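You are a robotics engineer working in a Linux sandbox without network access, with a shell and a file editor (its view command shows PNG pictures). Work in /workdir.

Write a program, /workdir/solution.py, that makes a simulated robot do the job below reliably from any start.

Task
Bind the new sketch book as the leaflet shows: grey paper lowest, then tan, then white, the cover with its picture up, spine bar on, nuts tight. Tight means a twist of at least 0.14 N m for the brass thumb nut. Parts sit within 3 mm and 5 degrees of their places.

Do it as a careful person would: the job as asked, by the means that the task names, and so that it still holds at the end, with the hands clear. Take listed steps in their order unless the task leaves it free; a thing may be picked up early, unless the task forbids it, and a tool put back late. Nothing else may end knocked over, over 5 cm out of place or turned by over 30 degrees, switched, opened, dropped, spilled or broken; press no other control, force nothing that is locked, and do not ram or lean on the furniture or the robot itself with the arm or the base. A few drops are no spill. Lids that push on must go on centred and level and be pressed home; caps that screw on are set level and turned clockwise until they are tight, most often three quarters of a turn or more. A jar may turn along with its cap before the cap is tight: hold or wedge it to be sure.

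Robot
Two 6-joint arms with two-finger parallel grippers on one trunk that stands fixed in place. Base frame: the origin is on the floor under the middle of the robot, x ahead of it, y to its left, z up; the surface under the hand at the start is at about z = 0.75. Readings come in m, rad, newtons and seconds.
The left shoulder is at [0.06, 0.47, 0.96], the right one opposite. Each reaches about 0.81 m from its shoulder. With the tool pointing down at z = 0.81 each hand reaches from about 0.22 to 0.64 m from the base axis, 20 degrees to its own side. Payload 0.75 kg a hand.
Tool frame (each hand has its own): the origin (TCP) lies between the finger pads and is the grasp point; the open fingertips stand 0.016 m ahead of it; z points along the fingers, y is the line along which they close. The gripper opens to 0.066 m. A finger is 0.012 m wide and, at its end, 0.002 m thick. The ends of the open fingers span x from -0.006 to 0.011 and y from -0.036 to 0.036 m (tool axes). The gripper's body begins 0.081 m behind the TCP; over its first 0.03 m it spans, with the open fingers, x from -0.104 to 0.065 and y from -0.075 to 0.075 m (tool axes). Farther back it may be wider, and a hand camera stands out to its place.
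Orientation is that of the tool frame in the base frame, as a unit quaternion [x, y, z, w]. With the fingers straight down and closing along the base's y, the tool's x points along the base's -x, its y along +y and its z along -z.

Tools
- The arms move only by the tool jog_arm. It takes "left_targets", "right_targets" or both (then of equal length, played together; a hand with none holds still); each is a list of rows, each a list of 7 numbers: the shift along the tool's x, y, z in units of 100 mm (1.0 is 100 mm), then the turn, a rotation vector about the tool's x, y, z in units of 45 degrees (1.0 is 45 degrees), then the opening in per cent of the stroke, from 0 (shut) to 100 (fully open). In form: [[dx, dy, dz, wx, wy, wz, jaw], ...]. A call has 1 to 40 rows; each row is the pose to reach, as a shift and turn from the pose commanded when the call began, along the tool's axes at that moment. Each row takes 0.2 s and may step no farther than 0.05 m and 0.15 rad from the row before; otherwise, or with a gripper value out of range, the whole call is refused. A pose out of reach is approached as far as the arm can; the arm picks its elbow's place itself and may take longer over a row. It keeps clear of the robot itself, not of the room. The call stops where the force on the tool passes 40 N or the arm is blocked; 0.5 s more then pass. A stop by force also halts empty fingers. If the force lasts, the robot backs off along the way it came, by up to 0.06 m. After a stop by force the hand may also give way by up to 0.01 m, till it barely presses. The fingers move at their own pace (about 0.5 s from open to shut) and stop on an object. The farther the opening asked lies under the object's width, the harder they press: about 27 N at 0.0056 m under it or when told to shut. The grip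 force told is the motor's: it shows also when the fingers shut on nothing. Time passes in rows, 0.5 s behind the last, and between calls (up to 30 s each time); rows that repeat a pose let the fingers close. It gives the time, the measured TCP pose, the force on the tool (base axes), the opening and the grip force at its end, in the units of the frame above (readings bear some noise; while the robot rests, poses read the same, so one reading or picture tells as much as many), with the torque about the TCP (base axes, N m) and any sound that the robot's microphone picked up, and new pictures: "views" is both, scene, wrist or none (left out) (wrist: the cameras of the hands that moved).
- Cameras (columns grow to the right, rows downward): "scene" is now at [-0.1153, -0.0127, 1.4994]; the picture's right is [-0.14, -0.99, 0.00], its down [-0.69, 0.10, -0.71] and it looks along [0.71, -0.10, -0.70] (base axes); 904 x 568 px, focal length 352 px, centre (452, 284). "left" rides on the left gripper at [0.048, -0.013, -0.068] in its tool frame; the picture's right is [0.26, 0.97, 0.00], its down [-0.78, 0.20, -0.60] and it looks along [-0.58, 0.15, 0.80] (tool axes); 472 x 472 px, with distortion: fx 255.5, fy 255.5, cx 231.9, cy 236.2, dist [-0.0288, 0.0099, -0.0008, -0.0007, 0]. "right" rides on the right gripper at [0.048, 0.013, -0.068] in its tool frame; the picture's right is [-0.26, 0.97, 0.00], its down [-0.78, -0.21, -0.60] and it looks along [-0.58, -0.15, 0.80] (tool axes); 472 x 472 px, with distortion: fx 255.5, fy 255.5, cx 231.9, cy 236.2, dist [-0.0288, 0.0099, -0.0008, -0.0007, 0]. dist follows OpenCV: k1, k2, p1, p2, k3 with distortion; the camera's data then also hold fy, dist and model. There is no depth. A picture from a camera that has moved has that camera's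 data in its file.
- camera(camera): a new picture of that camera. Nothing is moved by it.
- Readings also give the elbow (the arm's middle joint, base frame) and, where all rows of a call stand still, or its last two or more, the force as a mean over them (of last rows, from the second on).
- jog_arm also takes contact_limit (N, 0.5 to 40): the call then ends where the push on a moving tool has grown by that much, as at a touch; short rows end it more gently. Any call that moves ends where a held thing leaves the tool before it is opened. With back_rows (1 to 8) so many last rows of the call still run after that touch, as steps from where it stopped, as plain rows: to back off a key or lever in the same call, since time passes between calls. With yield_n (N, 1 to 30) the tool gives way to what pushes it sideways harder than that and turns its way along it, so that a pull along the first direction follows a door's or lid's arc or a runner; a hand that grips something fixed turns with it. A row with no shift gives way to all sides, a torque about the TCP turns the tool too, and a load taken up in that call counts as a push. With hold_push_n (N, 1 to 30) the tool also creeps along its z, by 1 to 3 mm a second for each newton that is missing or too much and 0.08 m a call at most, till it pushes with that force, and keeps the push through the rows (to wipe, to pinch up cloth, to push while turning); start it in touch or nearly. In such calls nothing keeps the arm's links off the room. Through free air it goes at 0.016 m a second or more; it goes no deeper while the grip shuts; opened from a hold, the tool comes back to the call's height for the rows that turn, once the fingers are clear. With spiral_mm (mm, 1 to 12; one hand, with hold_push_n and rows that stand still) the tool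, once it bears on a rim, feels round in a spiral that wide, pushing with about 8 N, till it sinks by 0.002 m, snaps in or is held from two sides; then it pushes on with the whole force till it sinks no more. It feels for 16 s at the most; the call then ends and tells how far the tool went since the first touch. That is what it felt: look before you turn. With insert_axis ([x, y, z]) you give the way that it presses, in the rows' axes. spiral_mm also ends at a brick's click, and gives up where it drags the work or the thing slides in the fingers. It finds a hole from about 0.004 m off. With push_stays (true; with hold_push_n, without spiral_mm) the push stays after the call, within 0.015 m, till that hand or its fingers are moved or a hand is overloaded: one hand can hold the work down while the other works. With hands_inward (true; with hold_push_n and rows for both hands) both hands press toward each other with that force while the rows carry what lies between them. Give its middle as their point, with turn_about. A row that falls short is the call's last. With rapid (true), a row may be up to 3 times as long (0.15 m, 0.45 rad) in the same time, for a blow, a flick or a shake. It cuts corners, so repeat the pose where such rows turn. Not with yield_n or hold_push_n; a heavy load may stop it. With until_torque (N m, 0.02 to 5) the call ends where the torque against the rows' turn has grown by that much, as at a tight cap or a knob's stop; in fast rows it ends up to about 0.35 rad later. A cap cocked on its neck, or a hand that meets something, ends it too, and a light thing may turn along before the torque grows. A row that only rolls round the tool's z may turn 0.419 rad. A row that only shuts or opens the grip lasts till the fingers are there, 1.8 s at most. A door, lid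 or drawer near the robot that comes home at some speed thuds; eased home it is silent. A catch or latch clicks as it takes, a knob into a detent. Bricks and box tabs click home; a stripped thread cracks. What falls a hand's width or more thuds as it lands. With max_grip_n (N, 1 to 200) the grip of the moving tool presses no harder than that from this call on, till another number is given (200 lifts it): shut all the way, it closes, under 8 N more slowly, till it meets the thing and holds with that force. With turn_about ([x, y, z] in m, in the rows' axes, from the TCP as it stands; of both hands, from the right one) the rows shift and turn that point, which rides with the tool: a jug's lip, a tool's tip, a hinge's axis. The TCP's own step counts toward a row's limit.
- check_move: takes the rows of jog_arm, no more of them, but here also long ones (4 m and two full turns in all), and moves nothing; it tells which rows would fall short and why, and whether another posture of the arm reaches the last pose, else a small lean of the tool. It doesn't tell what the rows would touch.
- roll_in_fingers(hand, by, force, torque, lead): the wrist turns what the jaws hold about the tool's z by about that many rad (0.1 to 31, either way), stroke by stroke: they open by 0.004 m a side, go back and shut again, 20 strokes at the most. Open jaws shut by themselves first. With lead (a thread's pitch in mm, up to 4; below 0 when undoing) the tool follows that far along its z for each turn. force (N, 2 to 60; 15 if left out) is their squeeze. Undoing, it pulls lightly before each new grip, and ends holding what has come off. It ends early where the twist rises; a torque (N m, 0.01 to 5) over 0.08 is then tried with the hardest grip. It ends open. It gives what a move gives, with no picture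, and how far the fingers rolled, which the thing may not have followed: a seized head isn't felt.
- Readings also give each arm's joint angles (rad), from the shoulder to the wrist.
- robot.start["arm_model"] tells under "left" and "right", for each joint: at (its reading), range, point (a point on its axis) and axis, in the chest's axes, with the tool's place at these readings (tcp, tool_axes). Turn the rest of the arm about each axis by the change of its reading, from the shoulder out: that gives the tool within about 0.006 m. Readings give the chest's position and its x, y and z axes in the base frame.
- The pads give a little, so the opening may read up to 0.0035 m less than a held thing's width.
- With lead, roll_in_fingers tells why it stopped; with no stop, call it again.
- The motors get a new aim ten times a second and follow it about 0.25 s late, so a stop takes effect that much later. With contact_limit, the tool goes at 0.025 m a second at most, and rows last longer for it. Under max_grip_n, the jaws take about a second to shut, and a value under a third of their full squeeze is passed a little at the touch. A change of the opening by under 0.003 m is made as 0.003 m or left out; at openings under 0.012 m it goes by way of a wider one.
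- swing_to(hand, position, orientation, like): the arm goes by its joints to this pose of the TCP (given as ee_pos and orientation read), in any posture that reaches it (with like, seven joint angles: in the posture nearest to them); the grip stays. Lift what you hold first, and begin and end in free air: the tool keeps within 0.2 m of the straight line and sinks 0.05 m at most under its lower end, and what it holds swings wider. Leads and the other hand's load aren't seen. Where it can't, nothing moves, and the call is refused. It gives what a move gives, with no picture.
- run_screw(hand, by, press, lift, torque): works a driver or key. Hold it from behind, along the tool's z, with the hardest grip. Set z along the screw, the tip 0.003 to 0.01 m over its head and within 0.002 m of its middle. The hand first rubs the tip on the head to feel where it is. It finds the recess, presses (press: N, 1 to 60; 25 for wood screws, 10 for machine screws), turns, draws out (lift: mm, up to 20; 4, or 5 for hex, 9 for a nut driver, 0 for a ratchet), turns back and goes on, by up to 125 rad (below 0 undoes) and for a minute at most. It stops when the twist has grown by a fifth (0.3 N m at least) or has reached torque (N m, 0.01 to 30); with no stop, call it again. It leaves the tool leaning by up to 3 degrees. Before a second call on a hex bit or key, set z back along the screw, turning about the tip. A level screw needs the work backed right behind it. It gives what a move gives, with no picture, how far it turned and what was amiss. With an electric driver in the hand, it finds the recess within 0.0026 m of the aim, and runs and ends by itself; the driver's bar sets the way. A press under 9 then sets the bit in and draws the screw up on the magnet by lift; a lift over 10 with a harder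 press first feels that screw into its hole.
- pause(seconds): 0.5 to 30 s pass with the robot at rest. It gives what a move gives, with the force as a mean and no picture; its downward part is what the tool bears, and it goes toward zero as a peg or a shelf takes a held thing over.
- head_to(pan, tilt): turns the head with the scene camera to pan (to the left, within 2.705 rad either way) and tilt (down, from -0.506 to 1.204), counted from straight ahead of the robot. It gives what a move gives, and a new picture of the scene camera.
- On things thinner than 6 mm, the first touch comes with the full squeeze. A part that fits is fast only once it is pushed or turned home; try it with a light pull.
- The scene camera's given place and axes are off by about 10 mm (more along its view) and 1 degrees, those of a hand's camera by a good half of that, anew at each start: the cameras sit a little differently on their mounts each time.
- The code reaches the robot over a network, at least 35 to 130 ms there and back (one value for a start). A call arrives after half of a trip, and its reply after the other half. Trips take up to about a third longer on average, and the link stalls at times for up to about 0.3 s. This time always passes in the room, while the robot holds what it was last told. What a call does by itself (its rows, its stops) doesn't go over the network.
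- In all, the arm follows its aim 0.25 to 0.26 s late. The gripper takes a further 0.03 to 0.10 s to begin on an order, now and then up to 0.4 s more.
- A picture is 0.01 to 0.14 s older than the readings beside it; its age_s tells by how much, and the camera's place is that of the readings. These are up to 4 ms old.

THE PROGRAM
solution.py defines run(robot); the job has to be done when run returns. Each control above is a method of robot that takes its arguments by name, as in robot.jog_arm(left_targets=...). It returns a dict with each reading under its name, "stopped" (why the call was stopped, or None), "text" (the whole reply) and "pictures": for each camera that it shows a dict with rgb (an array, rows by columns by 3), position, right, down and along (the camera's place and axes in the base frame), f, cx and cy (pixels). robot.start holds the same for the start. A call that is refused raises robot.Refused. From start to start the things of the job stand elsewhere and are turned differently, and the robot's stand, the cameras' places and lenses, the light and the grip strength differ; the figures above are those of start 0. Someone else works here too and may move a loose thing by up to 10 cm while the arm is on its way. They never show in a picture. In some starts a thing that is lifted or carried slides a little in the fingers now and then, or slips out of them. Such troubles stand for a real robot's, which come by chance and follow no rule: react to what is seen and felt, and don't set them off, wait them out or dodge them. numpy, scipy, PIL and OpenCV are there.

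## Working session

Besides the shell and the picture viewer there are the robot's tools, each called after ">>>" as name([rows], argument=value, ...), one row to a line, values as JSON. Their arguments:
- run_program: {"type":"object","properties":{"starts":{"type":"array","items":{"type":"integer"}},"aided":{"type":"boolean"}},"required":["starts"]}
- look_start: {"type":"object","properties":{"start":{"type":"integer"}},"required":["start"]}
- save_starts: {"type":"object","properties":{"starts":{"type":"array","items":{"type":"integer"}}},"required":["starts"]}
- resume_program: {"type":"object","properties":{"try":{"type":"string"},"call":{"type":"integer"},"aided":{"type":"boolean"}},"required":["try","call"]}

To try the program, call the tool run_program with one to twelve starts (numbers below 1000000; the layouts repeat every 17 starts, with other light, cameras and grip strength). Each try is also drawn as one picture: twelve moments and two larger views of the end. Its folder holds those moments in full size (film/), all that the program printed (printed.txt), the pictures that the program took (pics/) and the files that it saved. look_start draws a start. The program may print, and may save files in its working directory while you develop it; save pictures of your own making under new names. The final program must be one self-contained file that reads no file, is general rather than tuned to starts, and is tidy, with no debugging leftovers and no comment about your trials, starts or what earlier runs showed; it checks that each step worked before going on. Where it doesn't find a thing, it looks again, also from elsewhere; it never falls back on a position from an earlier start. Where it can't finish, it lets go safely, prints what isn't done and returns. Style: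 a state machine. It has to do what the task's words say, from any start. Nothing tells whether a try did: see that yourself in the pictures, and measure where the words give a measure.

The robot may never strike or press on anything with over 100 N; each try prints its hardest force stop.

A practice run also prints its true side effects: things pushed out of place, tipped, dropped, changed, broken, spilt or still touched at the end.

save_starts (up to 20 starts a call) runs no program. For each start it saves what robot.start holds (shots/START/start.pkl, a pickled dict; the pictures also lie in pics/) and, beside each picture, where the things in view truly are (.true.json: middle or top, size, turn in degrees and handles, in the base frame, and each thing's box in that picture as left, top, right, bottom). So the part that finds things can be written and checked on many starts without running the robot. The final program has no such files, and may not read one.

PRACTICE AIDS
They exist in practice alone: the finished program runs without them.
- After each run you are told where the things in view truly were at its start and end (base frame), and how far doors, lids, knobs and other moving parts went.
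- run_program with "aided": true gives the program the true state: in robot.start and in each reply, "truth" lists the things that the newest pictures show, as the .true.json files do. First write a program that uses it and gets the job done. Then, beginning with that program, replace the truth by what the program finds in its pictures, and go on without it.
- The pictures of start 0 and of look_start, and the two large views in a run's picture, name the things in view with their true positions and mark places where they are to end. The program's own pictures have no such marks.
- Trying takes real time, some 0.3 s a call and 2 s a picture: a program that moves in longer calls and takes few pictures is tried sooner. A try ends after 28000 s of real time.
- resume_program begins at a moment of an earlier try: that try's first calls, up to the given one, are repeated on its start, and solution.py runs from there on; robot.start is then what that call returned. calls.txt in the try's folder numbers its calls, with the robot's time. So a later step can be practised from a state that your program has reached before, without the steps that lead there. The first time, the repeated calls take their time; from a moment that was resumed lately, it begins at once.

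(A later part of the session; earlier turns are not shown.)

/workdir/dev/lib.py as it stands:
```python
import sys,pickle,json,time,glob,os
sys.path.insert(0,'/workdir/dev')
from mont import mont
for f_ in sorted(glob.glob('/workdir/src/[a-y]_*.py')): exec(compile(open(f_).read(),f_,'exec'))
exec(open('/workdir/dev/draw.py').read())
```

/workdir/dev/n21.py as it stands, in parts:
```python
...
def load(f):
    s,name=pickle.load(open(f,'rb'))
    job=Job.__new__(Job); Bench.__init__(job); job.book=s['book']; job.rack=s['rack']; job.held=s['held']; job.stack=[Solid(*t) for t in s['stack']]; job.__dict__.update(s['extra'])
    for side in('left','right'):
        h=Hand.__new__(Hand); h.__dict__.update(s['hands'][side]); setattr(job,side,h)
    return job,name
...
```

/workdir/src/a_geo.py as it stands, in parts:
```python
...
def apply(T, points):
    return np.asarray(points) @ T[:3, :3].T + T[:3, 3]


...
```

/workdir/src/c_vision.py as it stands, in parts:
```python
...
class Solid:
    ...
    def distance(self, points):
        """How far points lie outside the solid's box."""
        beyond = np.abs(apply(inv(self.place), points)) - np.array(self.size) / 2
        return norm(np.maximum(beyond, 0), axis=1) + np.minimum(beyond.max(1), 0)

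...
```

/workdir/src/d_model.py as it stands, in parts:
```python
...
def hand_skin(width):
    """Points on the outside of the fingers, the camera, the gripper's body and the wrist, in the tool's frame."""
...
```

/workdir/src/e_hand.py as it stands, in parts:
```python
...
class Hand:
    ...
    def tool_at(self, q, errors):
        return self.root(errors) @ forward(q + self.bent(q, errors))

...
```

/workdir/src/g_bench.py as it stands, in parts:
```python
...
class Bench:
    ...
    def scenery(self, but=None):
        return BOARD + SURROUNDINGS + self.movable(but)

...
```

>>> run_program(starts=[17,19,21,23,26,28,29,30,31,32,33,35], aided=true)

```text
start 17: the program ran to its end; ended at 873 s after 661 calls; force stops 0; side effects: none; picture: runs/043_start17/film.png
truly, at the start (base frame, m): back cover with posts middle [0.475, -0.045, 0.804], turned -90.0 degrees; grey paper block middle [0.465, -0.295, 0.86], turned 161.0 degrees; tan paper block middle [0.465, -0.385, 0.86], turned 139.0 degrees; white paper block middle [0.465, -0.25, 0.86], turned 147.0 degrees; front cover with daisies middle [0.465, -0.338, 0.863], turned 90.0 degrees; spine bar middle [0.465, 0.13, 0.776], turned -90.0 degrees; brass thumb nut middle [0.543, 0.226, 0.769], turned 48.0 degrees; brass thumb nut middle [0.502, 0.076, 0.769], turned -131.0 degrees; brass thumb nut middle [0.317, 0.269, 0.769], turned 124.0 degrees; binding drawing board middle [0.565, -0.08, 0.773], turned -90.0 degrees
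truly, at the end (base frame, m): back cover with posts middle [0.475, -0.042, 0.804], turned -90.0 degrees; grey paper block middle [0.474, -0.041, 0.792], turned -91.0 degrees; tan paper block middle [0.476, -0.04, 0.797], turned -89.0 degrees; white paper block middle [0.475, -0.039, 0.802], turned -90.0 degrees; front cover with daisies middle [0.475, -0.041, 0.806], turned -90.0 degrees; spine bar middle [0.475, 0.04, 0.811], turned -90.0 degrees; brass thumb nut middle [0.522, 0.039, 0.821], turned -39.0 degrees; brass thumb nut middle [0.475, 0.039, 0.821], turned -120.0 degrees; brass thumb nut middle [0.428, 0.039, 0.821], turned 51.0 degrees; binding drawing board middle [0.564, -0.078, 0.773], turned -90.0 degrees; daisy card set middle [0.59, -0.757, 0.759], turned -93.0 degrees
wipe_plate: the grey paper had to be wiped into its place
The sketch book is bound.

start 19: the program ran to its end; ended at 1080 s after 814 calls; force stops 0; side effects: none; picture: runs/043_start19/film.png
truly, at the start (base frame, m): back cover with posts middle [0.525, 0.005, 0.804], turned -90.0 degrees; grey paper block middle [0.515, -0.245, 0.86], turned 165.0 degrees; tan paper block middle [0.515, -0.335, 0.86], turned 140.0 degrees; white paper block middle [0.515, -0.2, 0.86], turned 149.0 degrees; front cover with daisies middle [0.515, -0.288, 0.863], turned 90.0 degrees; spine bar middle [0.515, 0.18, 0.776], turned -90.0 degrees; brass thumb nut middle [0.56, 0.351, 0.756], turned 87.0 degrees; brass thumb nut middle [0.664, 0.227, 0.769], turned 48.0 degrees; brass thumb nut middle [0.408, 0.152, 0.769], turned 110.0 degrees; daisy card set middle [0.64, -0.707, 0.759], turned -93.0 degrees; binding drawing board middle [0.615, -0.03, 0.773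], turned -90.0 degrees
truly, at the end (base frame, m): grey paper block middle [0.528, 0.01, 0.792], turned -90.0 degrees; tan paper block middle [0.526, 0.01, 0.797], turned -91.0 degrees; white paper block middle [0.527, 0.01, 0.802], turned -90.0 degrees; front cover with daisies middle [0.527, 0.008, 0.806], turned -90.0 degrees; spine bar middle [0.527, 0.089, 0.811], turned -91.0 degrees; brass thumb nut middle [0.527, 0.089, 0.821], turned 60.0 degrees; brass thumb nut middle [0.48, 0.089, 0.821], turned 24.0 degrees; brass thumb nut middle [0.574, 0.089, 0.821], turned 105.0 degrees; daisy card set middle [0.64, -0.707, 0.759], turned -93.0 degrees; binding drawing board middle [0.618, -0.028, 0.773], turned -90.0 degrees; red paint tin middle [0.74, -0.707, 0.76], turned -87.0 degrees
The sketch book is bound.

start 21: the program ran to its end; ended at 1134 s after 748 calls; force stops 0; side effects: none; picture: runs/043_start21/film.png
truly, at the start (base frame, m): back cover with posts middle [0.475, 0.005, 0.804], turned -90.0 degrees; grey paper block middle [0.465, -0.245, 0.86], turned -122.0 degrees; tan paper block middle [0.465, -0.335, 0.86], turned -113.0 degrees; white paper block middle [0.465, -0.2, 0.86], turned -116.0 degrees; front cover with daisies middle [0.465, -0.288, 0.863], turned 90.0 degrees; spine bar middle [0.465, 0.18, 0.776], turned -90.0 degrees; brass thumb nut middle [0.296, 0.127, 0.759], turned -132.0 degrees; brass thumb nut middle [0.552, 0.381, 0.756], turned -78.0 degrees; brass thumb nut middle [0.459, 0.352, 0.756], turned 2.0 degrees; binding drawing board middle [0.565, -0.03, 0.773], turned -90.0 degrees; leaflet middle [0.722, -0.03, 0.895], turned -90.0 degrees
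truly, at the end (base frame, m): back cover with posts middle [0.475, 0.007, 0.804], turned -90.0 degrees; grey paper block middle [0.474, 0.008, 0.792], turned -91.0 degrees; tan paper block middle [0.474, 0.008, 0.797], turned -91.0 degrees; white paper block middle [0.473, 0.009, 0.802], turned -91.0 degrees; front cover with daisies middle [0.474, 0.007, 0.806], turned -90.0 degrees; spine bar middle [0.476, 0.089, 0.811], turned -90.0 degrees; brass thumb nut middle [0.523, 0.087, 0.821], turned 118.0 degrees; brass thumb nut middle [0.476, 0.088, 0.821], turned -169.0 degrees; brass thumb nut middle [0.429, 0.088, 0.821], turned 93.0 degrees; daisy card set middle [0.59, -0.707, 0.759], turned -93.0 degrees; red paint tin middle [0.69, -0.707, 0.76], turned -87.0 degrees; binding drawing board middle [0.565, -0.029, 0.773], turned -90.0 degrees
study_nut: it isn't plain how a nut lies
study_nut: a nut isn't where it was seen
take_nut: the nut isn't where it was seen
take_nut: the nut isn't where it was seen
The sketch book is bound.

start 23: the program ran to its end; ended at 941 s after 688 calls; force stops 0; side effects: none; picture: runs/043_start23/film.png
truly, at the start (base frame, m): back cover with posts middle [0.425, -0.095, 0.804], turned -90.0 degrees; grey paper block middle [0.415, -0.345, 0.86], turned 167.0 degrees; tan paper block middle [0.415, -0.435, 0.86], turned 143.0 degrees; white paper block middle [0.415, -0.3, 0.86], turned 152.0 degrees; front cover with daisies middle [0.415, -0.388, 0.863], turned 90.0 degrees; spine bar middle [0.415, 0.08, 0.776], turned -90.0 degrees; brass thumb nut middle [0.299, 0.025, 0.769], turned -146.0 degrees; brass thumb nut middle [0.373, 0.123, 0.769], turned 121.0 degrees; brass thumb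 nut middle [0.422, 0.293, 0.756], turned 125.0 degrees; binding drawing board middle [0.515, -0.13, 0.773], turned -90.0 degrees; leaflet middle [0.672, -0.13, 0.895], turned -90.0 degrees
truly, at the end (base frame, m): grey paper block middle [0.425, -0.091, 0.792], turned -91.0 degrees; tan paper block middle [0.426, -0.091, 0.797], turned -90.0 degrees; white paper block middle [0.425, -0.091, 0.802], turned -91.0 degrees; front cover with daisies middle [0.426, -0.093, 0.806], turned -91.0 degrees; spine bar middle [0.426, -0.011, 0.811], turned -90.0 degrees; brass thumb nut middle [0.426, -0.012, 0.821], turned 161.0 degrees; brass thumb nut middle [0.379, -0.011, 0.821], turned 51.0 degrees; brass thumb nut middle [0.473, -0.012, 0.821], turned 59.0 degrees; binding drawing board middle [0.516, -0.128, 0.773], turned -90.0 degrees
tighten_nut: the nut on the post isn't between the fingers
The sketch book is bound.

start 26: the program ran to its end; ended at 956 s after 692 calls; force stops 0; side effects: none; picture: runs/043_start26/film.png
truly, at the start (base frame, m): back cover with posts middle [0.425, -0.045, 0.804], turned -90.0 degrees; grey paper block middle [0.415, -0.295, 0.86], turned 163.0 degrees; tan paper block middle [0.415, -0.385, 0.86], turned 139.0 degrees; white paper block middle [0.415, -0.25, 0.86], turned 147.0 degrees; front cover with daisies middle [0.415, -0.338, 0.863], turned 90.0 degrees; spine bar middle [0.415, 0.13, 0.776], turned -90.0 degrees; brass thumb nut middle [0.519, 0.258, 0.769], turned 148.0 degrees; brass thumb nut middle [0.529, 0.031, 0.769], turned -48.0 degrees; brass thumb nut middle [0.335, 0.058, 0.769], turned 4.0 degrees; binding drawing board middle [0.515, -0.08, 0.773], turned -90.0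 degrees; leaflet middle [0.672, -0.08, 0.895], turned -90.0 degrees
truly, at the end (base frame, m): back cover with posts middle [0.423, -0.042, 0.804], turned -90.0 degrees; grey paper block middle [0.423, -0.04, 0.792], turned -90.0 degrees; tan paper block middle [0.425, -0.039, 0.797], turned -89.0 degrees; white paper block middle [0.422, -0.039, 0.802], turned -91.0 degrees; front cover with daisies middle [0.422, -0.041, 0.806], turned -91.0 degrees; spine bar middle [0.423, 0.04, 0.811], turned -90.0 degrees; brass thumb nut middle [0.423, 0.039, 0.821], turned -112.0 degrees; brass thumb nut middle [0.376, 0.039, 0.821], turned 75.0 degrees; brass thumb nut middle [0.47, 0.039, 0.821], turned 9.0 degrees; daisy card set middle [0.54, -0.757, 0.759], turned -93.0 degrees; binding drawing board middle [0.513, -0.077, 0.773], turned -90.0 degrees; red paint tin middle [0.64, -0.757, 0.76], turned -87.0 degrees
The sketch book is bound.

start 28: the program ran to its end; ended at 805 s after 587 calls; force stops 0; side effects: none; picture: runs/043_start28/film.png
truly, at the start (base frame, m): back cover with posts middle [0.425, 0.055, 0.804], turned -90.0 degrees; grey paper block middle [0.415, -0.195, 0.86], turned 159.0 degrees; tan paper block middle [0.415, -0.285, 0.86], turned 137.0 degrees; white paper block middle [0.415, -0.15, 0.86], turned 145.0 degrees; front cover with daisies middle [0.415, -0.238, 0.863], turned 90.0 degrees; spine bar middle [0.415, 0.23, 0.776], turned -90.0 degrees; brass thumb nut middle [0.353, 0.359, 0.769], turned 59.0 degrees; brass thumb nut middle [0.497, 0.192, 0.769], turned -27.0 degrees; brass thumb nut middle [0.456, 0.358, 0.769], turned -6.0 degrees; binding drawing board middle [0.515, 0.02,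 0.773], turned -90.0 degrees; leaflet middle [0.672, 0.02, 0.895], turned -90.0 degrees
truly, at the end (base frame, m): grey paper block middle [0.423, 0.058, 0.792], turned -91.0 degrees; tan paper block middle [0.423, 0.058, 0.797], turned -91.0 degrees; white paper block middle [0.422, 0.059, 0.802], turned -91.0 degrees; front cover with daisies middle [0.422, 0.057, 0.806], turned -91.0 degrees; spine bar middle [0.424, 0.137, 0.811], turned -91.0 degrees; brass thumb nut middle [0.472, 0.137, 0.821], turned 27.0 degrees; brass thumb nut middle [0.378, 0.138, 0.821], turned -116.0 degrees; brass thumb nut middle [0.425, 0.138, 0.821], turned -46.0 degrees; daisy card set middle [0.54, -0.657, 0.759], turned -93.0 degrees; red paint tin middle [0.64, -0.657, 0.76], turned -87.0 degrees; binding drawing board middle [0.514, 0.022, 0.773], turned -90.0 degrees
study_nut: a nut isn't where it was seen
The sketch book is bound.

start 29: the program ran to its end; ended at 840 s after 614 calls; force stops 0; side effects: none; picture: runs/043_start29/film.png
truly, at the start (base frame, m): back cover with posts middle [0.475, 0.055, 0.804], turned -90.0 degrees; grey paper block middle [0.465, -0.195, 0.86], turned 162.0 degrees; tan paper block middle [0.465, -0.285, 0.86], turned 140.0 degrees; white paper block middle [0.465, -0.15, 0.86], turned 148.0 degrees; front cover with daisies middle [0.465, -0.238, 0.863], turned 90.0 degrees; spine bar middle [0.465, 0.23, 0.776], turned -90.0 degrees; brass thumb nut middle [0.528, 0.352, 0.769], turned -152.0 degrees; brass thumb nut middle [0.308, 0.177, 0.769], turned -160.0 degrees; brass thumb nut middle [0.512, 0.278, 0.769], turned 89.0 degrees; daisy card set middle [0.59, -0.657, 0.759], turned -93.0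 degrees; red paint tin middle [0.69, -0.657, 0.76], turned -87.0 degrees
truly, at the end (base frame, m): grey paper block middle [0.473, 0.059, 0.792], turned -91.0 degrees; tan paper block middle [0.473, 0.06, 0.797], turned -90.0 degrees; white paper block middle [0.473, 0.06, 0.802], turned -90.0 degrees; front cover with daisies middle [0.472, 0.058, 0.806], turned -90.0 degrees; spine bar middle [0.473, 0.139, 0.811], turned -90.0 degrees; brass thumb nut middle [0.426, 0.139, 0.821], turned 108.0 degrees; brass thumb nut middle [0.52, 0.139, 0.821], turned -150.0 degrees; brass thumb nut middle [0.473, 0.139, 0.821], turned 8.0 degrees; daisy card set middle [0.59, -0.657, 0.759], turned -93.0 degrees; red paint tin middle [0.69, -0.657, 0.76], turned -87.0 degrees; binding drawing board middle [0.564, 0.022, 0.773], turned -90.0 degrees
carry_nut: the left arm was stopped: stopped in row 5 (left hand): the held thing left the tool; the commanded pose is now the measured one
The sketch book is bound.

start 30: the program ran to its end; ended at 808 s after 596 calls; force stops 0; side effects: none; picture: runs/043_start30/film.png
truly, at the start (base frame, m): back cover with posts middle [0.475, 0.055, 0.804], turned -90.0 degrees; grey paper block middle [0.465, -0.195, 0.86], turned 163.0 degrees; tan paper block middle [0.465, -0.285, 0.86], turned 138.0 degrees; white paper block middle [0.465, -0.15, 0.86], turned 146.0 degrees; front cover with daisies middle [0.465, -0.238, 0.863], turned 90.0 degrees; spine bar middle [0.465, 0.23, 0.776], turned -90.0 degrees; brass thumb nut middle [0.496, 0.275, 0.769], turned 105.0 degrees; brass thumb nut middle [0.591, 0.108, 0.769], turned -78.0 degrees; brass thumb nut middle [0.555, 0.19, 0.769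], turned 120.0 degrees; binding drawing board middle [0.565, 0.02, 0.773], turned -90.0 degrees; daisy card set middle [0.59, -0.657, 0.759], turned -93.0 degrees; leaflet middle [0.722, 0.02, 0.895], turned -90.0 degrees; red paint tin middle [0.69, -0.657, 0.76], turned -87.0 degrees
truly, at the end (base frame, m): grey paper block middle [0.471, 0.061, 0.792], turned -90.0 degrees; tan paper block middle [0.471, 0.061, 0.797], turned -90.0 degrees; white paper block middle [0.471, 0.06, 0.802], turned -90.0 degrees; front cover with daisies middle [0.47, 0.059, 0.806], turned -90.0 degrees; spine bar middle [0.471, 0.14, 0.811], turned -90.0 degrees; brass thumb nut middle [0.519, 0.14, 0.821], turned 102.0 degrees; brass thumb nut middle [0.425, 0.14, 0.821], turned -66.0 degrees; brass thumb nut middle [0.472, 0.14, 0.821], turned 157.0 degrees; daisy card set middle [0.59, -0.657, 0.759], turned -93.0 degrees; red paint tin middle [0.69, -0.657, 0.76], turned -87.0 degrees; binding drawing board middle [0.562, 0.023, 0.773], turned -90.0 degrees
The sketch book is bound.

start 31: the program ran to its end; ended at 870 s after 611 calls; force stops 0; side effects: none; picture: runs/043_start31/film.png
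truly, at the start (base frame, m): back cover with posts middle [0.475, 0.055, 0.804], turned -90.0 degrees; grey paper block middle [0.465, -0.195, 0.86], turned 163.0 degrees; tan paper block middle [0.465, -0.285, 0.86], turned 136.0 degrees; white paper block middle [0.465, -0.15, 0.86], turned 146.0 degrees; front cover with daisies middle [0.465, -0.238, 0.863], turned 90.0 degrees; spine bar middle [0.465, 0.23, 0.776], turned -90.0 degrees; brass thumb nut middle [0.291, 0.304, 0.76], turned 79.0 degrees; brass thumb nut middle [0.576, 0.158, 0.769], turned 20.0 degrees; brass thumb nut middle [0.632, 0.303, 0.769], turned -171.0 degrees; daisy card set middle [0.59, -0.657, 0.759], turned -93.0 degrees; binding drawing board middle [0.565, 0.02, 0.773], turned -90.0 degrees; red paint tin middle [0.69, -0.657, 0.76], turned -87.0 degrees
truly, at the end (base frame, m): grey paper block middle [0.473, 0.058, 0.792], turned -91.0 degrees; tan paper block middle [0.473, 0.058, 0.797], turned -91.0 degrees; white paper block middle [0.473, 0.058, 0.802], turned -91.0 degrees; front cover with daisies middle [0.474, 0.056, 0.806], turned -91.0 degrees; spine bar middle [0.474, 0.137, 0.811], turned -91.0 degrees; brass thumb nut middle [0.521, 0.137, 0.821], turned 25.0 degrees; brass thumb nut middle [0.427, 0.138, 0.821], turned 150.0 degrees; brass thumb nut middle [0.474, 0.137, 0.821], turned 152.0 degrees; daisy card set middle [0.59, -0.657, 0.759], turned -93.0 degrees; red paint tin middle [0.69, -0.657, 0.76], turned -87.0 degrees; binding drawing board middle [0.564, 0.022, 0.773], turned -90.0 degrees
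The sketch book is bound.

start 32: the program ran to its end; ended at 850 s after 579 calls; force stops 0; side effects: none; picture: runs/043_start32/film.png
truly, at the start (base frame, m): back cover with posts middle [0.425, -0.095, 0.804], turned -90.0 degrees; grey paper block middle [0.415, -0.345, 0.86], turned 161.0 degrees; tan paper block middle [0.415, -0.435, 0.86], turned 139.0 degrees; white paper block middle [0.415, -0.3, 0.86], turned 147.0 degrees; front cover with daisies middle [0.415, -0.388, 0.863], turned 90.0 degrees; spine bar middle [0.415, 0.08, 0.776], turned -90.0 degrees; brass thumb nut middle [0.399, 0.193, 0.769], turned -132.0 degrees; brass thumb nut middle [0.548, 0.192, 0.769], turned -8.0 degrees; brass thumb nut middle [0.271, 0.026, 0.769], turned 164.0 degrees; binding drawing board middle [0.515, -0.13, 0.773], turned -90.0 degrees; leaflet middle [0.672, -0.13, 0.895], turned -90.0 degrees
truly, at the end (base frame, m): back cover with posts middle [0.425, -0.093, 0.804], turned -90.0 degrees; grey paper block middle [0.426, -0.091, 0.792], turned -90.0 degrees; tan paper block middle [0.426, -0.091, 0.797], turned -90.0 degrees; white paper block middle [0.426, -0.091, 0.802], turned -90.0 degrees; front cover with daisies middle [0.425, -0.093, 0.806], turned -90.0 degrees; spine bar middle [0.425, -0.011, 0.811], turned -90.0 degrees; brass thumb nut middle [0.472, -0.012, 0.821], turned -165.0 degrees; brass thumb nut middle [0.378, -0.012, 0.821], turned -46.0 degrees; brass thumb nut middle [0.425, -0.012, 0.821], turned 148.0 degrees; binding drawing board middle [0.515, -0.128, 0.773], turned -90.0 degrees; daisy card set middle [0.54, -0.807, 0.759], turned -93.0 degrees
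carry_nut: the left arm was stopped: stopped in row 6 (left hand): the held thing left the tool; the commanded pose is now the measured one
The sketch book is bound.

start 33: the program ran to its end; ended at 351 s after 276 calls; force stops 0; side effects: none; picture: runs/043_start33/film.png
truly, at the start (base frame, m): back cover with posts middle [0.425, 0.005, 0.804], turned -90.0 degrees; grey paper block middle [0.415, -0.245, 0.86], turned 162.0 degrees; tan paper block middle [0.415, -0.335, 0.86], turned 139.0 degrees; white paper block middle [0.415, -0.2, 0.86], turned 147.0 degrees; front cover with daisies middle [0.415, -0.288, 0.863], turned 90.0 degrees; spine bar middle [0.415, 0.18, 0.776], turned -90.0 degrees; brass thumb nut middle [0.386, 0.263, 0.769], turned 30.0 degrees; brass thumb nut middle [0.544, 0.106, 0.769], turned 160.0 degrees; brass thumb nut middle [0.322, 0.269, 0.769], turned 11.0 degrees; binding drawing board middle [0.515, -0.03, 0.773], turned -90.0 degrees; leaflet middle [0.672, -0.03, 0.895], turned -90.0 degrees
truly, at the end (base frame, m): back cover with posts middle [0.505, 0.082, 0.804], turned -99.0 degrees; grey paper block middle [0.504, 0.083, 0.792], turned -100.0 degrees; tan paper block middle [0.372, 0.039, 0.782], turned -130.0 degrees; white paper block middle [0.464, -0.119, 0.86], turned 78.0 degrees; front cover with daisies middle [0.421, 0.006, 0.8], turned -41.0 degrees; spine bar middle [0.524, 0.256, 0.776], turned -99.0 degrees; brass thumb nut middle [0.508, 0.342, 0.769], turned 20.0 degrees; brass thumb nut middle [0.639, 0.162, 0.769], turned 151.0 degrees; brass thumb nut middle [0.446, 0.359, 0.769], turned 2.0 degrees; binding drawing board middle [0.589, 0.033, 0.773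], turned -99.0 degrees; leaflet middle [0.743, 0.007, 0.895], turned -99.0 degrees
take_plate: the white paper isn't between the fingers
take_plate: the white paper isn't between the fingers
take_plate: the white paper isn't between the fingers
take_plate: the white paper isn't between the fingers
take_plate: the white paper isn't between the fingers
take_plate: the white paper isn't between the fingers
take_plate: the white paper isn't between the fingers
take_plate: the white paper isn't between the fingers
take_plate: the white paper isn't between the fingers
take_plate: the white paper isn't between the fingers
take_plate: the white paper isn't between the fingers
take_plate: the white paper isn't between the fingers
take_plate: the white paper isn't between the fingers
take_plate: the white paper isn't between the fingers
take_plate: the white paper isn't between the fingers
take_plate: the white paper isn't between the fingers
take_plate: the white paper isn't between the fingers
take_plate: the right arm was stopped: stopped in row 4 (right hand): the held thing left the tool; the commanded pose is now the measured one
bring_plate: the white paper isn't seen in the hand
bring_plate: the white paper isn't seen in the hand
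bring_plate: the white paper isn't seen in the hand
bring_plate: the white paper isn't seen in the hand
bring_plate: the white paper isn't seen in the hand
bring_plate: the white paper isn't seen in the hand
bring_plate: the white paper isn't seen in the hand
bring_plate: the white paper isn't seen in the hand
give_up: the right arm was stopped: stopped in row 27 (right hand): the held thing left the tool; the commanded pose is now the measured one
Not done: the white paper isn't on, the front cover isn't on, the spine bar isn't on, 3 of the nuts aren't tight.

start 35: the program ran to its end; ended at 948 s after 641 calls; force stops 0; side effects: none; picture: runs/043_start35/film.png
truly, at the start (base frame, m): back cover with posts middle [0.425, -0.045, 0.804], turned -90.0 degrees; grey paper block middle [0.415, -0.295, 0.86], turned 161.0 degrees; tan paper block middle [0.415, -0.385, 0.86], turned 140.0 degrees; white paper block middle [0.415, -0.25, 0.86], turned 147.0 degrees; front cover with daisies middle [0.415, -0.338, 0.863], turned 90.0 degrees; spine bar middle [0.415, 0.13, 0.776], turned -90.0 degrees; brass thumb nut middle [0.387, 0.229, 0.769], turned -152.0 degrees; brass thumb nut middle [0.283, 0.224, 0.769], turned 30.0 degrees; brass thumb nut middle [0.513, 0.096, 0.769], turned -126.0 degrees; binding drawing board middle [0.515, -0.08, 0.773], turned -90.0 degrees; leaflet middle [0.672, -0.08, 0.895], turned -90.0 degrees
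truly, at the end (base frame, m): back cover with posts middle [0.423, -0.042, 0.804], turned -91.0 degrees; grey paper block middle [0.423, -0.04, 0.792], turned -91.0 degrees; tan paper block middle [0.422, -0.04, 0.797], turned -91.0 degrees; white paper block middle [0.423, -0.04, 0.802], turned -91.0 degrees; front cover with daisies middle [0.423, -0.042, 0.806], turned -91.0 degrees; spine bar middle [0.425, 0.039, 0.811], turned -90.0 degrees; brass thumb nut middle [0.471, 0.038, 0.821], turned -151.0 degrees; brass thumb nut middle [0.424, 0.039, 0.821], turned 105.0 degrees; brass thumb nut middle [0.377, 0.039, 0.821], turned -127.0 degrees; binding drawing board middle [0.514, -0.077, 0.773], turned -90.0 degrees; daisy card set middle [0.54, -0.757, 0.759], turned -93.0 degrees; red paint tin middle [0.64, -0.757, 0.76], turned -87.0 degrees
turn_nut: the nut on the post isn't between the fingers
turn_nut: the nut isn't seen on its post
take_nut: the nut isn't where it was seen
The sketch book is bound.
```

```bash
cd /workdir && grep -v "^    fit" runs/043_start33/log.txt | sed -n '1,400p' | cut -c1-220 | awk '/== take_plate/{n++} n>=2' | head -90
```

```text
[54 70s] == take_plate
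[57 75s]      truth back[0.424, 0.005, 0.804] y-90.0 t0 spin[0.415, 0.18, 0.776] y-90.0 t0 bras[0.386, 0.263, 0.769] y30.0 t0 bras[0.544, 0.106, 0.769] y160.0 t0 bras[0.322, 0.269, 0.769] y11.0 t0
[57 75s] in rack [0.1 -0.1 -0.3 | -0.1 0.0 0.2] 0.84
[60 78s] width 0.0042 29.0
[62 83s] == carry_plate
[63 83s]      truth back[0.424, 0.005, 0.804] y-90.0 t0 spin[0.415, 0.18, 0.776] y-90.0 t0 bras[0.386, 0.263, 0.769] y30.0 t0 bras[0.544, 0.106, 0.769] y160.0 t0 bras[0.322, 0.269, 0.769] y11.0 t0
[63 83s] book [-0.2 0.1 0.0 | -0.0 0.0 0.0] 0.7
[64 87s] == bring_plate
[65 87s]      truth back[0.424, 0.005, 0.804] y-90.0 t0 spin[0.415, 0.18, 0.776] y-90.0 t0 bras[0.386, 0.263, 0.769] y30.0 t0 bras[0.544, 0.106, 0.769] y160.0 t0 bras[0.322, 0.269, 0.769] y11.0 t0
[65 87s] in hand [-18.3 27.7 -2.2 | -0.0 0.3 -2.7] 0.81 [ -23.  -154.8    4.4]
[66 90s] == thread_part
[67 90s]      truth back[0.424, 0.005, 0.804] y-90.0 t0 spin[0.415, 0.18, 0.776] y-90.0 t0 bras[0.386, 0.263, 0.769] y30.0 t0 bras[0.544, 0.106, 0.769] y160.0 t0 bras[0.322, 0.269, 0.769] y11.0 t0
[67 90s] holes [[2.5, -33.4, 24.2], [2.5, -33.9, 24.0], [2.4, -34.3, 23.8]] aim 5.0 aside [0. 0. 0.] [-3.4, -4.7, 2.7]
[69 92s]      truth back[0.433, 0.013, 0.804] y-91.0 t0 spin[0.425, 0.188, 0.776] y-91.0 t0 bras[0.398, 0.272, 0.769] y29.0 t0 bras[0.553, 0.113, 0.769] y160.0 t0 bras[0.334, 0.279, 0.769] y10.0 t0
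[69 92s] in hand [-7.9 -9.4 -1.3 | -0.1 -0.4 0.6] 0.92 [ -16.6 -144.8    5.6]
[69 92s] holes [[-1.2, -15.0, 5.2], [-1.2, -15.2, 6.2], [-1.2, -15.4, 7.1]] aim 4.0 aside [0. 0. 0.] [-11.2, -15.8, 12.4]
[71 95s]      truth back[0.44, 0.023, 0.804] y-91.0 t0 spin[0.434, 0.198, 0.776] y-91.0 t0 bras[0.406, 0.282, 0.769] y29.0 t0 bras[0.561, 0.122, 0.769] y159.0 t0 bras[0.342, 0.289, 0.769] y10.0 t0
[71 95s] in hand [-7.9 -9.5 -2.1 | -0.0 -0.0 0.4] 0.93 [  -9.6 -135.2    7.7]
[71 95s] holes [[-3.3, -12.8, 3.0], [-3.3, -13.0, 3.3], [-3.3, -13.1, 3.6]] aim 4.0 aside [0. 0. 0.] [-8.4, -15.0, 10.3]
[73 98s]      truth back[0.45, 0.033, 0.804] y-93.0 t0 spin[0.448, 0.208, 0.776] y-92.0 t0 bras[0.423, 0.292, 0.769] y27.0 t0 bras[0.574, 0.128, 0.769] y158.0 t0 bras[0.359, 0.3, 0.769] y8.0 t0
[73 98s] in hand [-11.7 -9.7 -2.1 | 0.1 -0.1 1.3] 0.89 [  -0.8 -125.5    9.9]
[73 98s] holes [[-9.0, -12.3, 2.8], [-9.0, -11.5, 2.8], [-9.0, -10.8, 2.9]] aim 4.0 aside [0. 0. 0.] [-11.5, -16.0, 9.3]
[75 101s]      truth back[0.46, 0.041, 0.804] y-94.0 t0 spin[0.461, 0.216, 0.776] y-94.0 t0 bras[0.438, 0.301, 0.769] y26.0 t0 bras[0.585, 0.134, 0.769] y157.0 t0 bras[0.374, 0.311, 0.769] y7.0 t0
[75 101s] in hand [-10.6 -9.2 -1.1 | 0.0 -0.3 1.3] 0.79 [   7.3 -116.6   11. ]
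[75 101s] holes [[-7.7, -12.3, 2.8], [-7.7, -11.6, 3.0], [-7.7, -11.0, 3.2]] aim 4.0 aside [0. 0. 0.] [-10.8, -16.5, 9.7]
[77 104s]      truth back[0.469, 0.049, 0.804] y-95.0 t0 spin[0.474, 0.224, 0.776] y-95.0 t0 bras[0.452, 0.31, 0.769] y25.0 t0 bras[0.596, 0.14, 0.769] y155.0 t0 bras[0.388, 0.321, 0.769] y6.0 t0
[77 104s] in hand [-9.9 -8.4 -1.3 | -0.1 -0.1 1.2] 0.92 [  14.9 -108.5   12.2]
[77 104s] holes [[-8.3, -11.8, 3.1], [-8.3, -11.2, 3.0], [-8.3, -10.5, 2.9]] aim 4.0 aside [0. 0. 0.] [-11.3, -18.6, 9.5]
[79 106s]      truth back[0.476, 0.056, 0.804] y-96.0 t0 spin[0.484, 0.231, 0.776] y-96.0 t0 bras[0.464, 0.317, 0.769] y24.0 t0 bras[0.605, 0.145, 0.769] y155.0 t0 bras[0.401, 0.329, 0.769] y5.0 t0
[79 106s] holes [[-7.6, -11.5, 3.4], [-7.7, -10.9, 3.5], [-7.7, -10.3, 3.6]] aim 4.0 aside [0. 0. 0.] [-10.4, -17.2, 7.9]
[81 108s]      truth back[0.485, 0.064, 0.804] y-97.0 t0 spin[0.497, 0.239, 0.776] y-97.0 t0 bras[0.478, 0.325, 0.769] y23.0 t0 bras[0.616, 0.15, 0.769] y153.0 t0 bras[0.415, 0.339, 0.769] y4.0 t0
[81 108s] in hand [-7.3 -9.9 -0.1 | 0.2 -0.1 0.9] 0.91 [ 27.2 -91.4  14. ]
[81 108s] holes [[-6.8, -11.0, 4.9], [-6.8, -10.5, 5.0], [-6.8, -10.0, 5.2]] aim 4.0 aside [0. 0. 0.] [-10.4, -19.6, 8.7]
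[83 111s]      truth back[0.494, 0.072, 0.804] y-98.0 t0 spin[0.509, 0.246, 0.776] y-98.0 t0 bras[0.492, 0.333, 0.769] y22.0 t0 bras[0.626, 0.155, 0.769] y152.0 t0 bras[0.429, 0.347, 0.769] y3.0 t0
[83 111s] in hand [-11.0 -8.3 -3.0 | -0.1 -0.4 1.3] 0.86 [ 36.5 -84.   16.7]
[83 111s] holes [[-9.8, -11.1, 2.9], [-9.8, -10.2, 3.0], [-9.8, -9.3, 3.1]] aim 4.0 aside [0. 0. 0.] [-10.2, -18.8, 8.4]
[85 114s]      truth back[0.504, 0.081, 0.804] y-99.0 t0 spin[0.523, 0.255, 0.776] y-99.0 t0 bras[0.507, 0.341, 0.769] y20.0 t0 bras[0.638, 0.161, 0.769] y151.0 t0 bras[0.445, 0.358, 0.769] y2.0 t0
[85 114s] in hand [-6.3 9.0 -12.3 | 1.6 -9.4 1.4] 0.85 [ 45.  -93.2  24.4]
[85 114s] holes [[-6.5, 5.3, -18.1], [-7.1, 7.5, -11.0], [-7.7, 9.7, -3.8]] aim 4.0 aside [0. 0. 0.] [-10.5, -19.4, 7.6]
[87 117s]      truth back[0.504, 0.081, 0.804] y-99.0 t0 spin[0.523, 0.255, 0.776] y-99.0 t0 bras[0.507, 0.342, 0.769] y20.0 t0 bras[0.638, 0.161, 0.769] y151.0 t0 bras[0.445, 0.358, 0.769] y2.0 t0
[87 117s] holes [[2.1, 5.5, 0.1], [2.0, 5.8, -2.1], [1.9, 6.1, -4.4]] aim -8.0 aside [0. 0. 0.] [-2.9, -1.9, -1.6]
[89 118s]      truth back[0.504, 0.081, 0.804] y-99.0 t0 spin[0.523, 0.255, 0.776] y-99.0 t0 bras[0.507, 0.342, 0.769] y20.0 t0 bras[0.638, 0.161, 0.769] y151.0 t0 bras[0.445, 0.358, 0.769] y2.0 t0
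[89 118s] holes [[-3.4, 0.9, 0.9], [-3.4, 1.5, -0.5], [-3.4, 2.0, -1.9]] aim 4.0 aside [-0.  0.  0.] [3.7, 6.7, -4.6]
[91 119s]      truth back[0.504, 0.081, 0.804] y-99.0 t0 spin[0.523, 0.255, 0.776] y-99.0 t0 bras[0.507, 0.342, 0.769] y20.0 t0 bras[0.638, 0.161, 0.769] y151.0 t0 bras[0.445, 0.358, 0.769] y2.0 t0
[91 119s] holes [[-2.7, 0.4, 2.3], [-2.7, 0.7, 1.9], [-2.7, 1.0, 1.5]] aim 4.0 aside [-0.  0.  0.] [4.5, 7.7, -5.8]
[93 120s]      truth back[0.504, 0.081, 0.804] y-99.0 t0 spin[0.523, 0.255, 0.776] y-99.0 t0 bras[0.507, 0.342, 0.769] y20.0 t0 bras[0.638, 0.161, 0.769] y151.0 t0 bras[0.445, 0.358, 0.769] y2.0 t0
[93 120s] holes [[1.0, -0.5, 2.4], [1.0, -0.3, 2.6], [1.0, -0.2, 2.9]] aim 2.3 aside [-0.  0.  0.] [0.8, 1.8, 2.2]
[95 121s]      truth back[0.504, 0.081, 0.804] y-99.0 t0 spin[0.523, 0.255, 0.776] y-99.0 t0 bras[0.507, 0.342, 0.769] y20.0 t0 bras[0.638, 0.161, 0.769] y151.0 t0 bras[0.445, 0.358, 0.769] y2.0 t0
[95 121s] holes [[-0.2, 0.3, -3.8], [-0.2, 0.3, -4.1], [-0.2, 0.4, -4.3]] aim -2.1 aside [-0.  0.  0.] [0.8, 1.2, 2.1]
[97 122s]      truth back[0.504, 0.081, 0.804] y-99.0 t0 spin[0.523, 0.255, 0.776] y-99.0 t0 bras[0.507, 0.342, 0.769] y20.0 t0 bras[0.638, 0.161, 0.769] y151.0 t0 bras[0.445, 0.358, 0.769] y2.0 t0
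[97 122s] holes [[-2.0, -1.8, -12.8], [-2.0, -1.8, -13.1], [-2.0, -1.9, -13.4]] aim -8.0 aside [-0.  0.  0.] [-2.3, -4.4, 3.3]
[97 122s] == release_plate
[100 131s] == check_part
[102 132s]      truth back[0.504, 0.081, 0.804] y-99.0 t0 spin[0.523, 0.255, 0.776] y-99.0 t0 bras[0.507, 0.342, 0.769] y20.0 t0 bras[0.638, 0.161, 0.769] y151.0 t0 bras[0.445, 0.358, 0.769] y2.0 t0
[102 132s] posts [-0.3 -0.2 0.0 | -0.0 -0.0 -0.1] 0.86
[102 132s] seated [0.3 0.9 -0.4 | 0.5 -0.9 0.3] 0.61
[102 132s] == take_plate
[106 136s]      truth back[0.504, 0.081, 0.804] y-99.0 t0 spin[0.523, 0.255, 0.776] y-99.0 t0 bras[0.507, 0.342, 0.769] y20.0 t0 bras[0.638, 0.161, 0.769] y151.0 t0 bras[0.445, 0.358, 0.769] y2.0 t0
[106 136s]    not placed
[106 136s] in rack [-1.2 -0.1 -2.3 | -2.1 -3.5 -0.1] 0.69
[108 140s] width 0.0 21.8
[108 140s] TROUBLE the white paper isn't between the fingers
[108 140s] == recover
[110 143s] == take_plate
[114 146s]      truth back[0.504, 0.081, 0.804] y-99.0 t0 spin[0.523, 0.255, 0.776] y-99.0 t0 bras[0.507, 0.342, 0.769] y20.0 t0 bras[0.638, 0.161, 0.769] y151.0 t0 bras[0.445, 0.358, 0.769] y2.0 t0
[114 146s]    not placed
[114 146s] in rack [-1.2 -1.1 -2.2 | -2.1 -2.6 -0.1] 0.65
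[116 150s] width 0.0 22.9
[116 150s] TROUBLE the white paper isn't between the fingers
[116 150s] == recover
[118 152s] == take_plate
[122 156s]      truth back[0.504, 0.081, 0.804] y-99.0 t0 spin[0.523, 0.255, 0.776] y-99.0 t0 bras[0.507, 0.342, 0.769] y20.0 t0 bras[0.638, 0.161, 0.769] y151.0 t0 bras[0.445, 0.358, 0.769] y2.0 t0
[122 156s]    not placed
[122 156s] in rack [-1.3 -1.1 -2.4 | -2.1 -2.8 0.0] 0.66
[125 160s] width 0.0 23.1
[125 160s] TROUBLE the white paper isn't between the fingers
[125 160s] == recover
[127 163s] == take_plate
[131 166s]      truth back[0.504, 0.081, 0.804] y-99.0 t0 spin[0.523, 0.255, 0.776] y-99.0 t0 bras[0.507, 0.342, 0.769] y20.0 t0 bras[0.638, 0.161, 0.769] y151.0 t0 bras[0.445, 0.358, 0.769] y2.0 t0
[131 166s]    not placed
[131 166s] in rack [-1.0 -1.0 -3.0 | -2.1 -2.1 0.0] 0.65
[133 170s] width 0.0 22.8
[133 170s] TROUBLE the white paper isn't between the fingers
[133 170s] == recover
[135 172s] == take_plate
[138 175s]      truth back[0.504, 0.081, 0.804] y-99.0 t0 spin[0.523, 0.255, 0.776] y-99.0 t0 bras[0.507, 0.342, 0.769] y20.0 t0 bras[0.638, 0.161, 0.769] y151.0 t0 bras[0.445, 0.358, 0.769] y2.0 t0
[138 175s] in rack [-0.1 -0.3 -0.0 | -0.0 -0.0 0.1] 0.7
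[140 178s] width 0.0 22.4
[140 178s] TROUBLE the white paper isn't between the fingers
[140 178s] == recover
```

View /workdir/runs/043_start33/film.png

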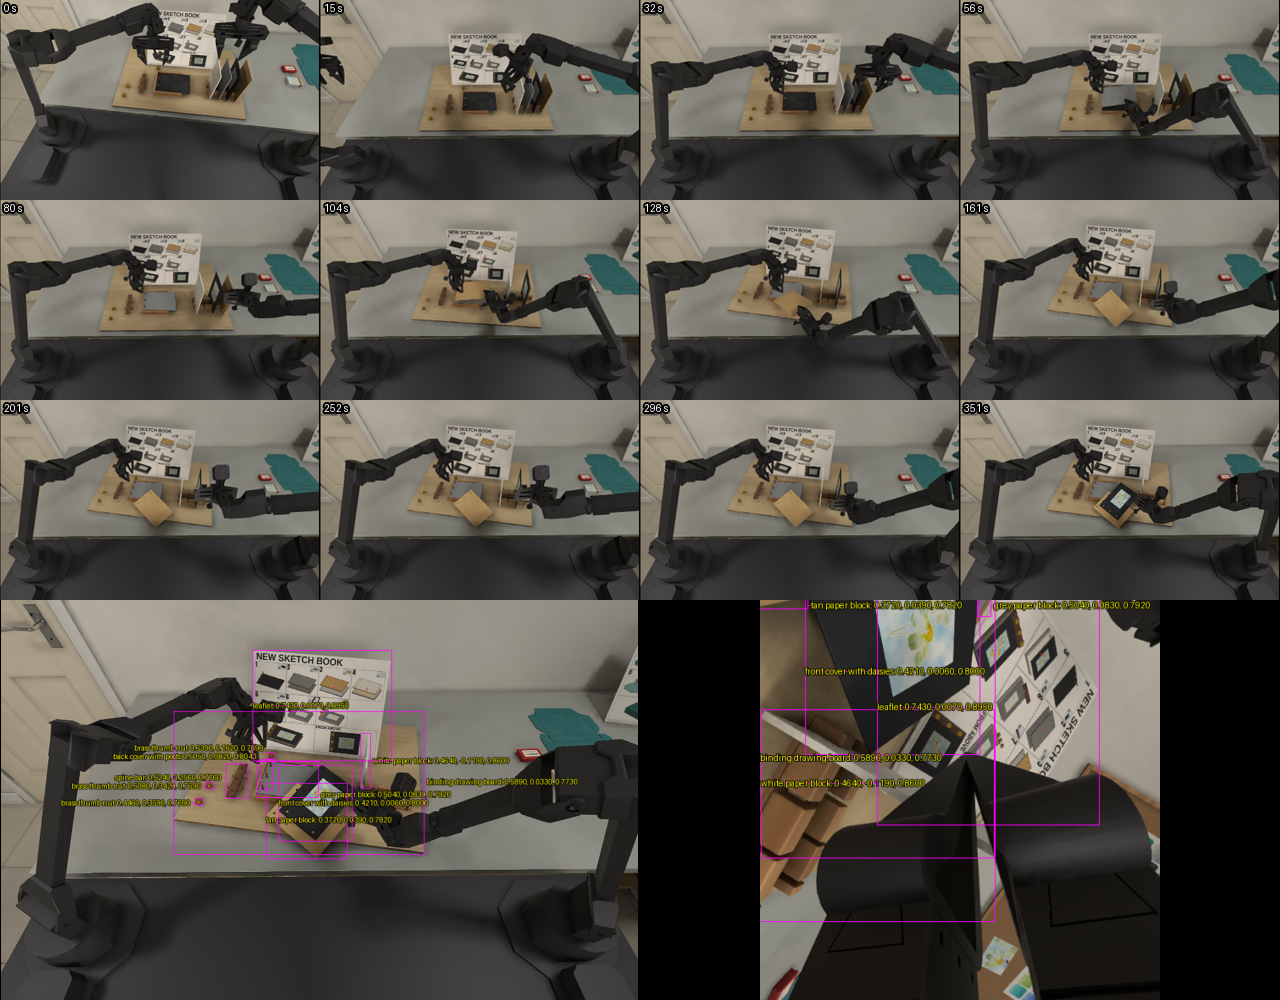

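```bash
cd /workdir && python - <<'E'
import glob,re
for f in sorted(glob.glob('runs/0[2-4]*/log.txt')):
    prev=''
    for l in open(f):
        if '==' in l: prev=l.strip()
        m=re.search(r'in hand \[(\S+) (\S+) (\S+) \|',l)
        if m and 'pitch' not in l and max(abs(float(x)) for x in m.groups())>13 and 'start33' not in f: print(f[5:-8],prev,l.strip()[:140])
E
cat > dev/n22.py <<'E'
__name__='x'; exec(open('/workdir/dev/n21.py').read())
job,name=load('/workdir/runs/043_start33/state066.pkl'); print(name,job.held[:3,3])
ms=[m for m in pickle.load(open('/workdir/runs/043_start33/moves.pkl','rb')) if m['side']=='right' and 86<m['t']<96]
h=job.right
for m in ms:
    T=h.tool_at(m['q'],h.errors); sk=hand_skin(0.005); pts=apply(T,sk)
    d=np.array([o.distance(pts) for o in job.scenery()])
    out=[]
    for k in np.argsort(d.min(1))[:3]: i=d[k].argmin(); out.append((int(k),round(d[k,i]*1e3,1),(sk[i]*1e3).round().tolist(),(pts[i]*1e3).round().tolist()))
    print(m['t'],(T[:3,3]*1e3).round(1),((m['c']-m['q'])*1e3).round(),out)
for k,o in enumerate(job.scenery()): print(k,(o.place[:3,3]*1e3).round(),np.round(np.array(o.size)*1e3))
E
python dev/n22.py
```

```text
043_start19 [74 110s] == bring_plate [75 110s] in hand [-15.3 26.1 -1.2 | -0.8 -0.1 -4.5] 0.78 [ -21.9 -152.8    2.5]
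043_start26 [31 54s] == bring_plate [32 54s] in hand [-18.0 24.4 -0.0 | 0.1 -0.5 -0.8] 0.86 [ -26.8 -149.5    2.4]
thread_part [-0.023  -0.1548  0.0044]
87.0 [-49.1 -93.7 199.7] [ -1.  10.   7. -20.  -6.  24.] [(20, np.float64(28.3), [-40.0, -75.0, -81.0], [-103.0, -197.0, 188.0]), (21, np.float64(90.4), [-120.0, -40.0, -100.0], [-84.0, -236.0, 266.0]), (16, np.float64(139.0), [65.0, -30.0, -57.0], [-129.0, -88.0, 156.0])]
90.3 [ -22.1 -100.   129.8] [  1.   4. -11.  -5. -13.  12.] [(20, np.float64(-2.4), [-86.0, 17.0, -78.0], [-47.0, -205.0, 176.0]), (21, np.float64(-0.0), [-140.0, -40.0, -134.0], [-69.0, -292.0, 141.0]), (9, np.float64(56.4), [-40.0, -75.0, -81.0], [-73.0, -192.0, 77.0])]
92.2 [-19.3 -75.   99.4] [ 11.  10. -14. -12.  -3.  35.] [(20, np.float64(-2.4), [-86.0, -40.0, -101.0], [-65.0, -205.0, 83.0]), (21, np.float64(17.4), [-140.0, -40.0, -157.0], [-88.0, -278.0, 96.0]), (0, np.float64(24.8), [40.0, -75.0, -81.0], [-108.0, -94.0, 25.0])]
95.0 [-13.7 -63.4  95.1] [ 11.   2. -10.  -5.   6.  19.] [(20, np.float64(-2.4), [-110.0, 6.0, -100.0], [-48.0, -205.0, 126.0]), (0, np.float64(21.5), [40.0, -75.0, -81.0], [-103.0, -81.0, 21.0]), (15, np.float64(24.6), [6.0, -75.0, -81.0], [-87.0, -110.0, 27.0])]
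0 [ 90. -35.  -6.] [520. 700.  12.]
1 [ 0. 27. 12.] [152. 153.  24.]
2 [  0. 100.  28.] [153.   8.   8.]
3 [-72.  28.  28.] [  8. 152.   8.]
4 [72. 28. 28.] [  8. 152.   8.]
5 [-34. 175.   5.] [10. 50. 10.]
6 [ 14. 175.   5.] [10. 50. 10.]
7 [ 200. -300.  -26.] [ 800. 1800.   28.]
8 [214. -35. 133.] [  2. 420. 290.]
9 [ -34. -272.   16.] [ 13. 162.  31.]
10 [  14. -272.   16.] [ 13. 162.  31.]
11 [ 0. 95. 28.] [137.   0.   8.]
12 [-68.  24.  28.] [  0. 143.   8.]
13 [68. 24. 28.] [  0. 143.   8.]
14 [ 0. 24. 24.] [137. 143.   0.]
15 [-0.  0. 25.] [135. 190.   3.]
16 [-1.  3. 29.] [131. 186.   5.]
17 [-47.  81.  43.] [ 5.  5. 32.]
18 [-0. 81. 43.] [ 5.  5. 32.]
19 [47. 81. 43.] [ 5.  5. 32.]
20 [ -10. -205.   98.] [131. 186.   5.]
21 [ -10. -294.  100.] [135. 190.   3.]
```

```bash
cd /workdir && grep "^    fit" runs/043_start33/log.txt | sed -n '60,110p' | awk '{print $2,$3,$4,$5,$8}' | tr '\n' ';' | cut -c1-1500; python - <<'E'
import cv2,glob,numpy as np
fs=sorted(glob.glob('/workdir/runs/043_start33/film/*')); print(fs)
ims=[cv2.resize(cv2.imread(f)[100:330,180:560],None,fx=2.4,fy=2.4,interpolation=cv2.INTER_CUBIC) for f in (fs[3],fs[4],fs[5],fs[6])]
cv2.imwrite('/workdir/v/a.png',np.vstack([np.hstack(ims[:2]),np.hstack(ims[2:])]))
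E
```

```text
59 v25 l 11 0.86;60 v25 l 4 0.70;61 v26 l 11 0.82;62 v26 l 1 0.81;63 v26 l 1 0.29;64 v26 l 1 0.77;65 v26 l 1 0.50;66 v27 l 11 0.81;67 v27 l 1 0.94;68 v28 l 11 0.10;69 v28 l 11 0.72;70 v28 l 1 0.38;71 v28 l 1 0.91;72 v28 l 1 0.46;73 v28 l 1 0.92;74 v28 l 1 0.52;75 v29 l 11 0.13;76 v29 l 11 0.72;77 v29 l 1 0.36;78 v29 l 1 0.92;79 v29 l 1 0.44;80 v29 l 1 0.93;81 v29 l 1 0.39;82 v30 l 11 0.08;83 v30 l 11 0.68;84 v30 l 1 0.28;85 v30 l 1 0.89;86 v30 l 1 0.40;87 v30 l 1 0.89;88 v30 l 1 0.37;89 v31 l 11 0.08;90 v31 l 11 0.65;91 v31 l 1 0.30;92 v31 l 1 0.79;93 v31 l 1 0.44;94 v31 l 1 0.79;95 v31 l 1 0.44;96 v32 l 11 0.07;97 v32 l 11 0.70;98 v32 l 1 0.35;99 v32 l 1 0.92;100 v32 l 1 0.50;101 v32 l 1 0.91;102 v32 l 1 0.50;103 v33 l 11 0.17;104 v33 l 11 0.77;105 v33 l 1 0.91;106 v34 l 11 0.06;107 v34 l 11 0.75;108 v34 l 1 0.52;109 v34 l 1 0.91;
['/workdir/runs/043_start33/film/00_0s.png', '/workdir/runs/043_start33/film/01_15s.png', '/workdir/runs/043_start33/film/02_32s.png', '/workdir/runs/043_start33/film/03_56s.png', '/workdir/runs/043_start33/film/04_80s.png', '/workdir/runs/043_start33/film/05_104s.png', '/workdir/runs/043_start33/film/06_128s.png', '/workdir/runs/043_start33/film/07_161s.png', '/workdir/runs/043_start33/film/08_201s.png', '/workdir/runs/043_start33/film/09_252s.png', '/workdir/runs/043_start33/film/10_296s.png', '/workdir/runs/043_start33/film/11_351s.png']
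```

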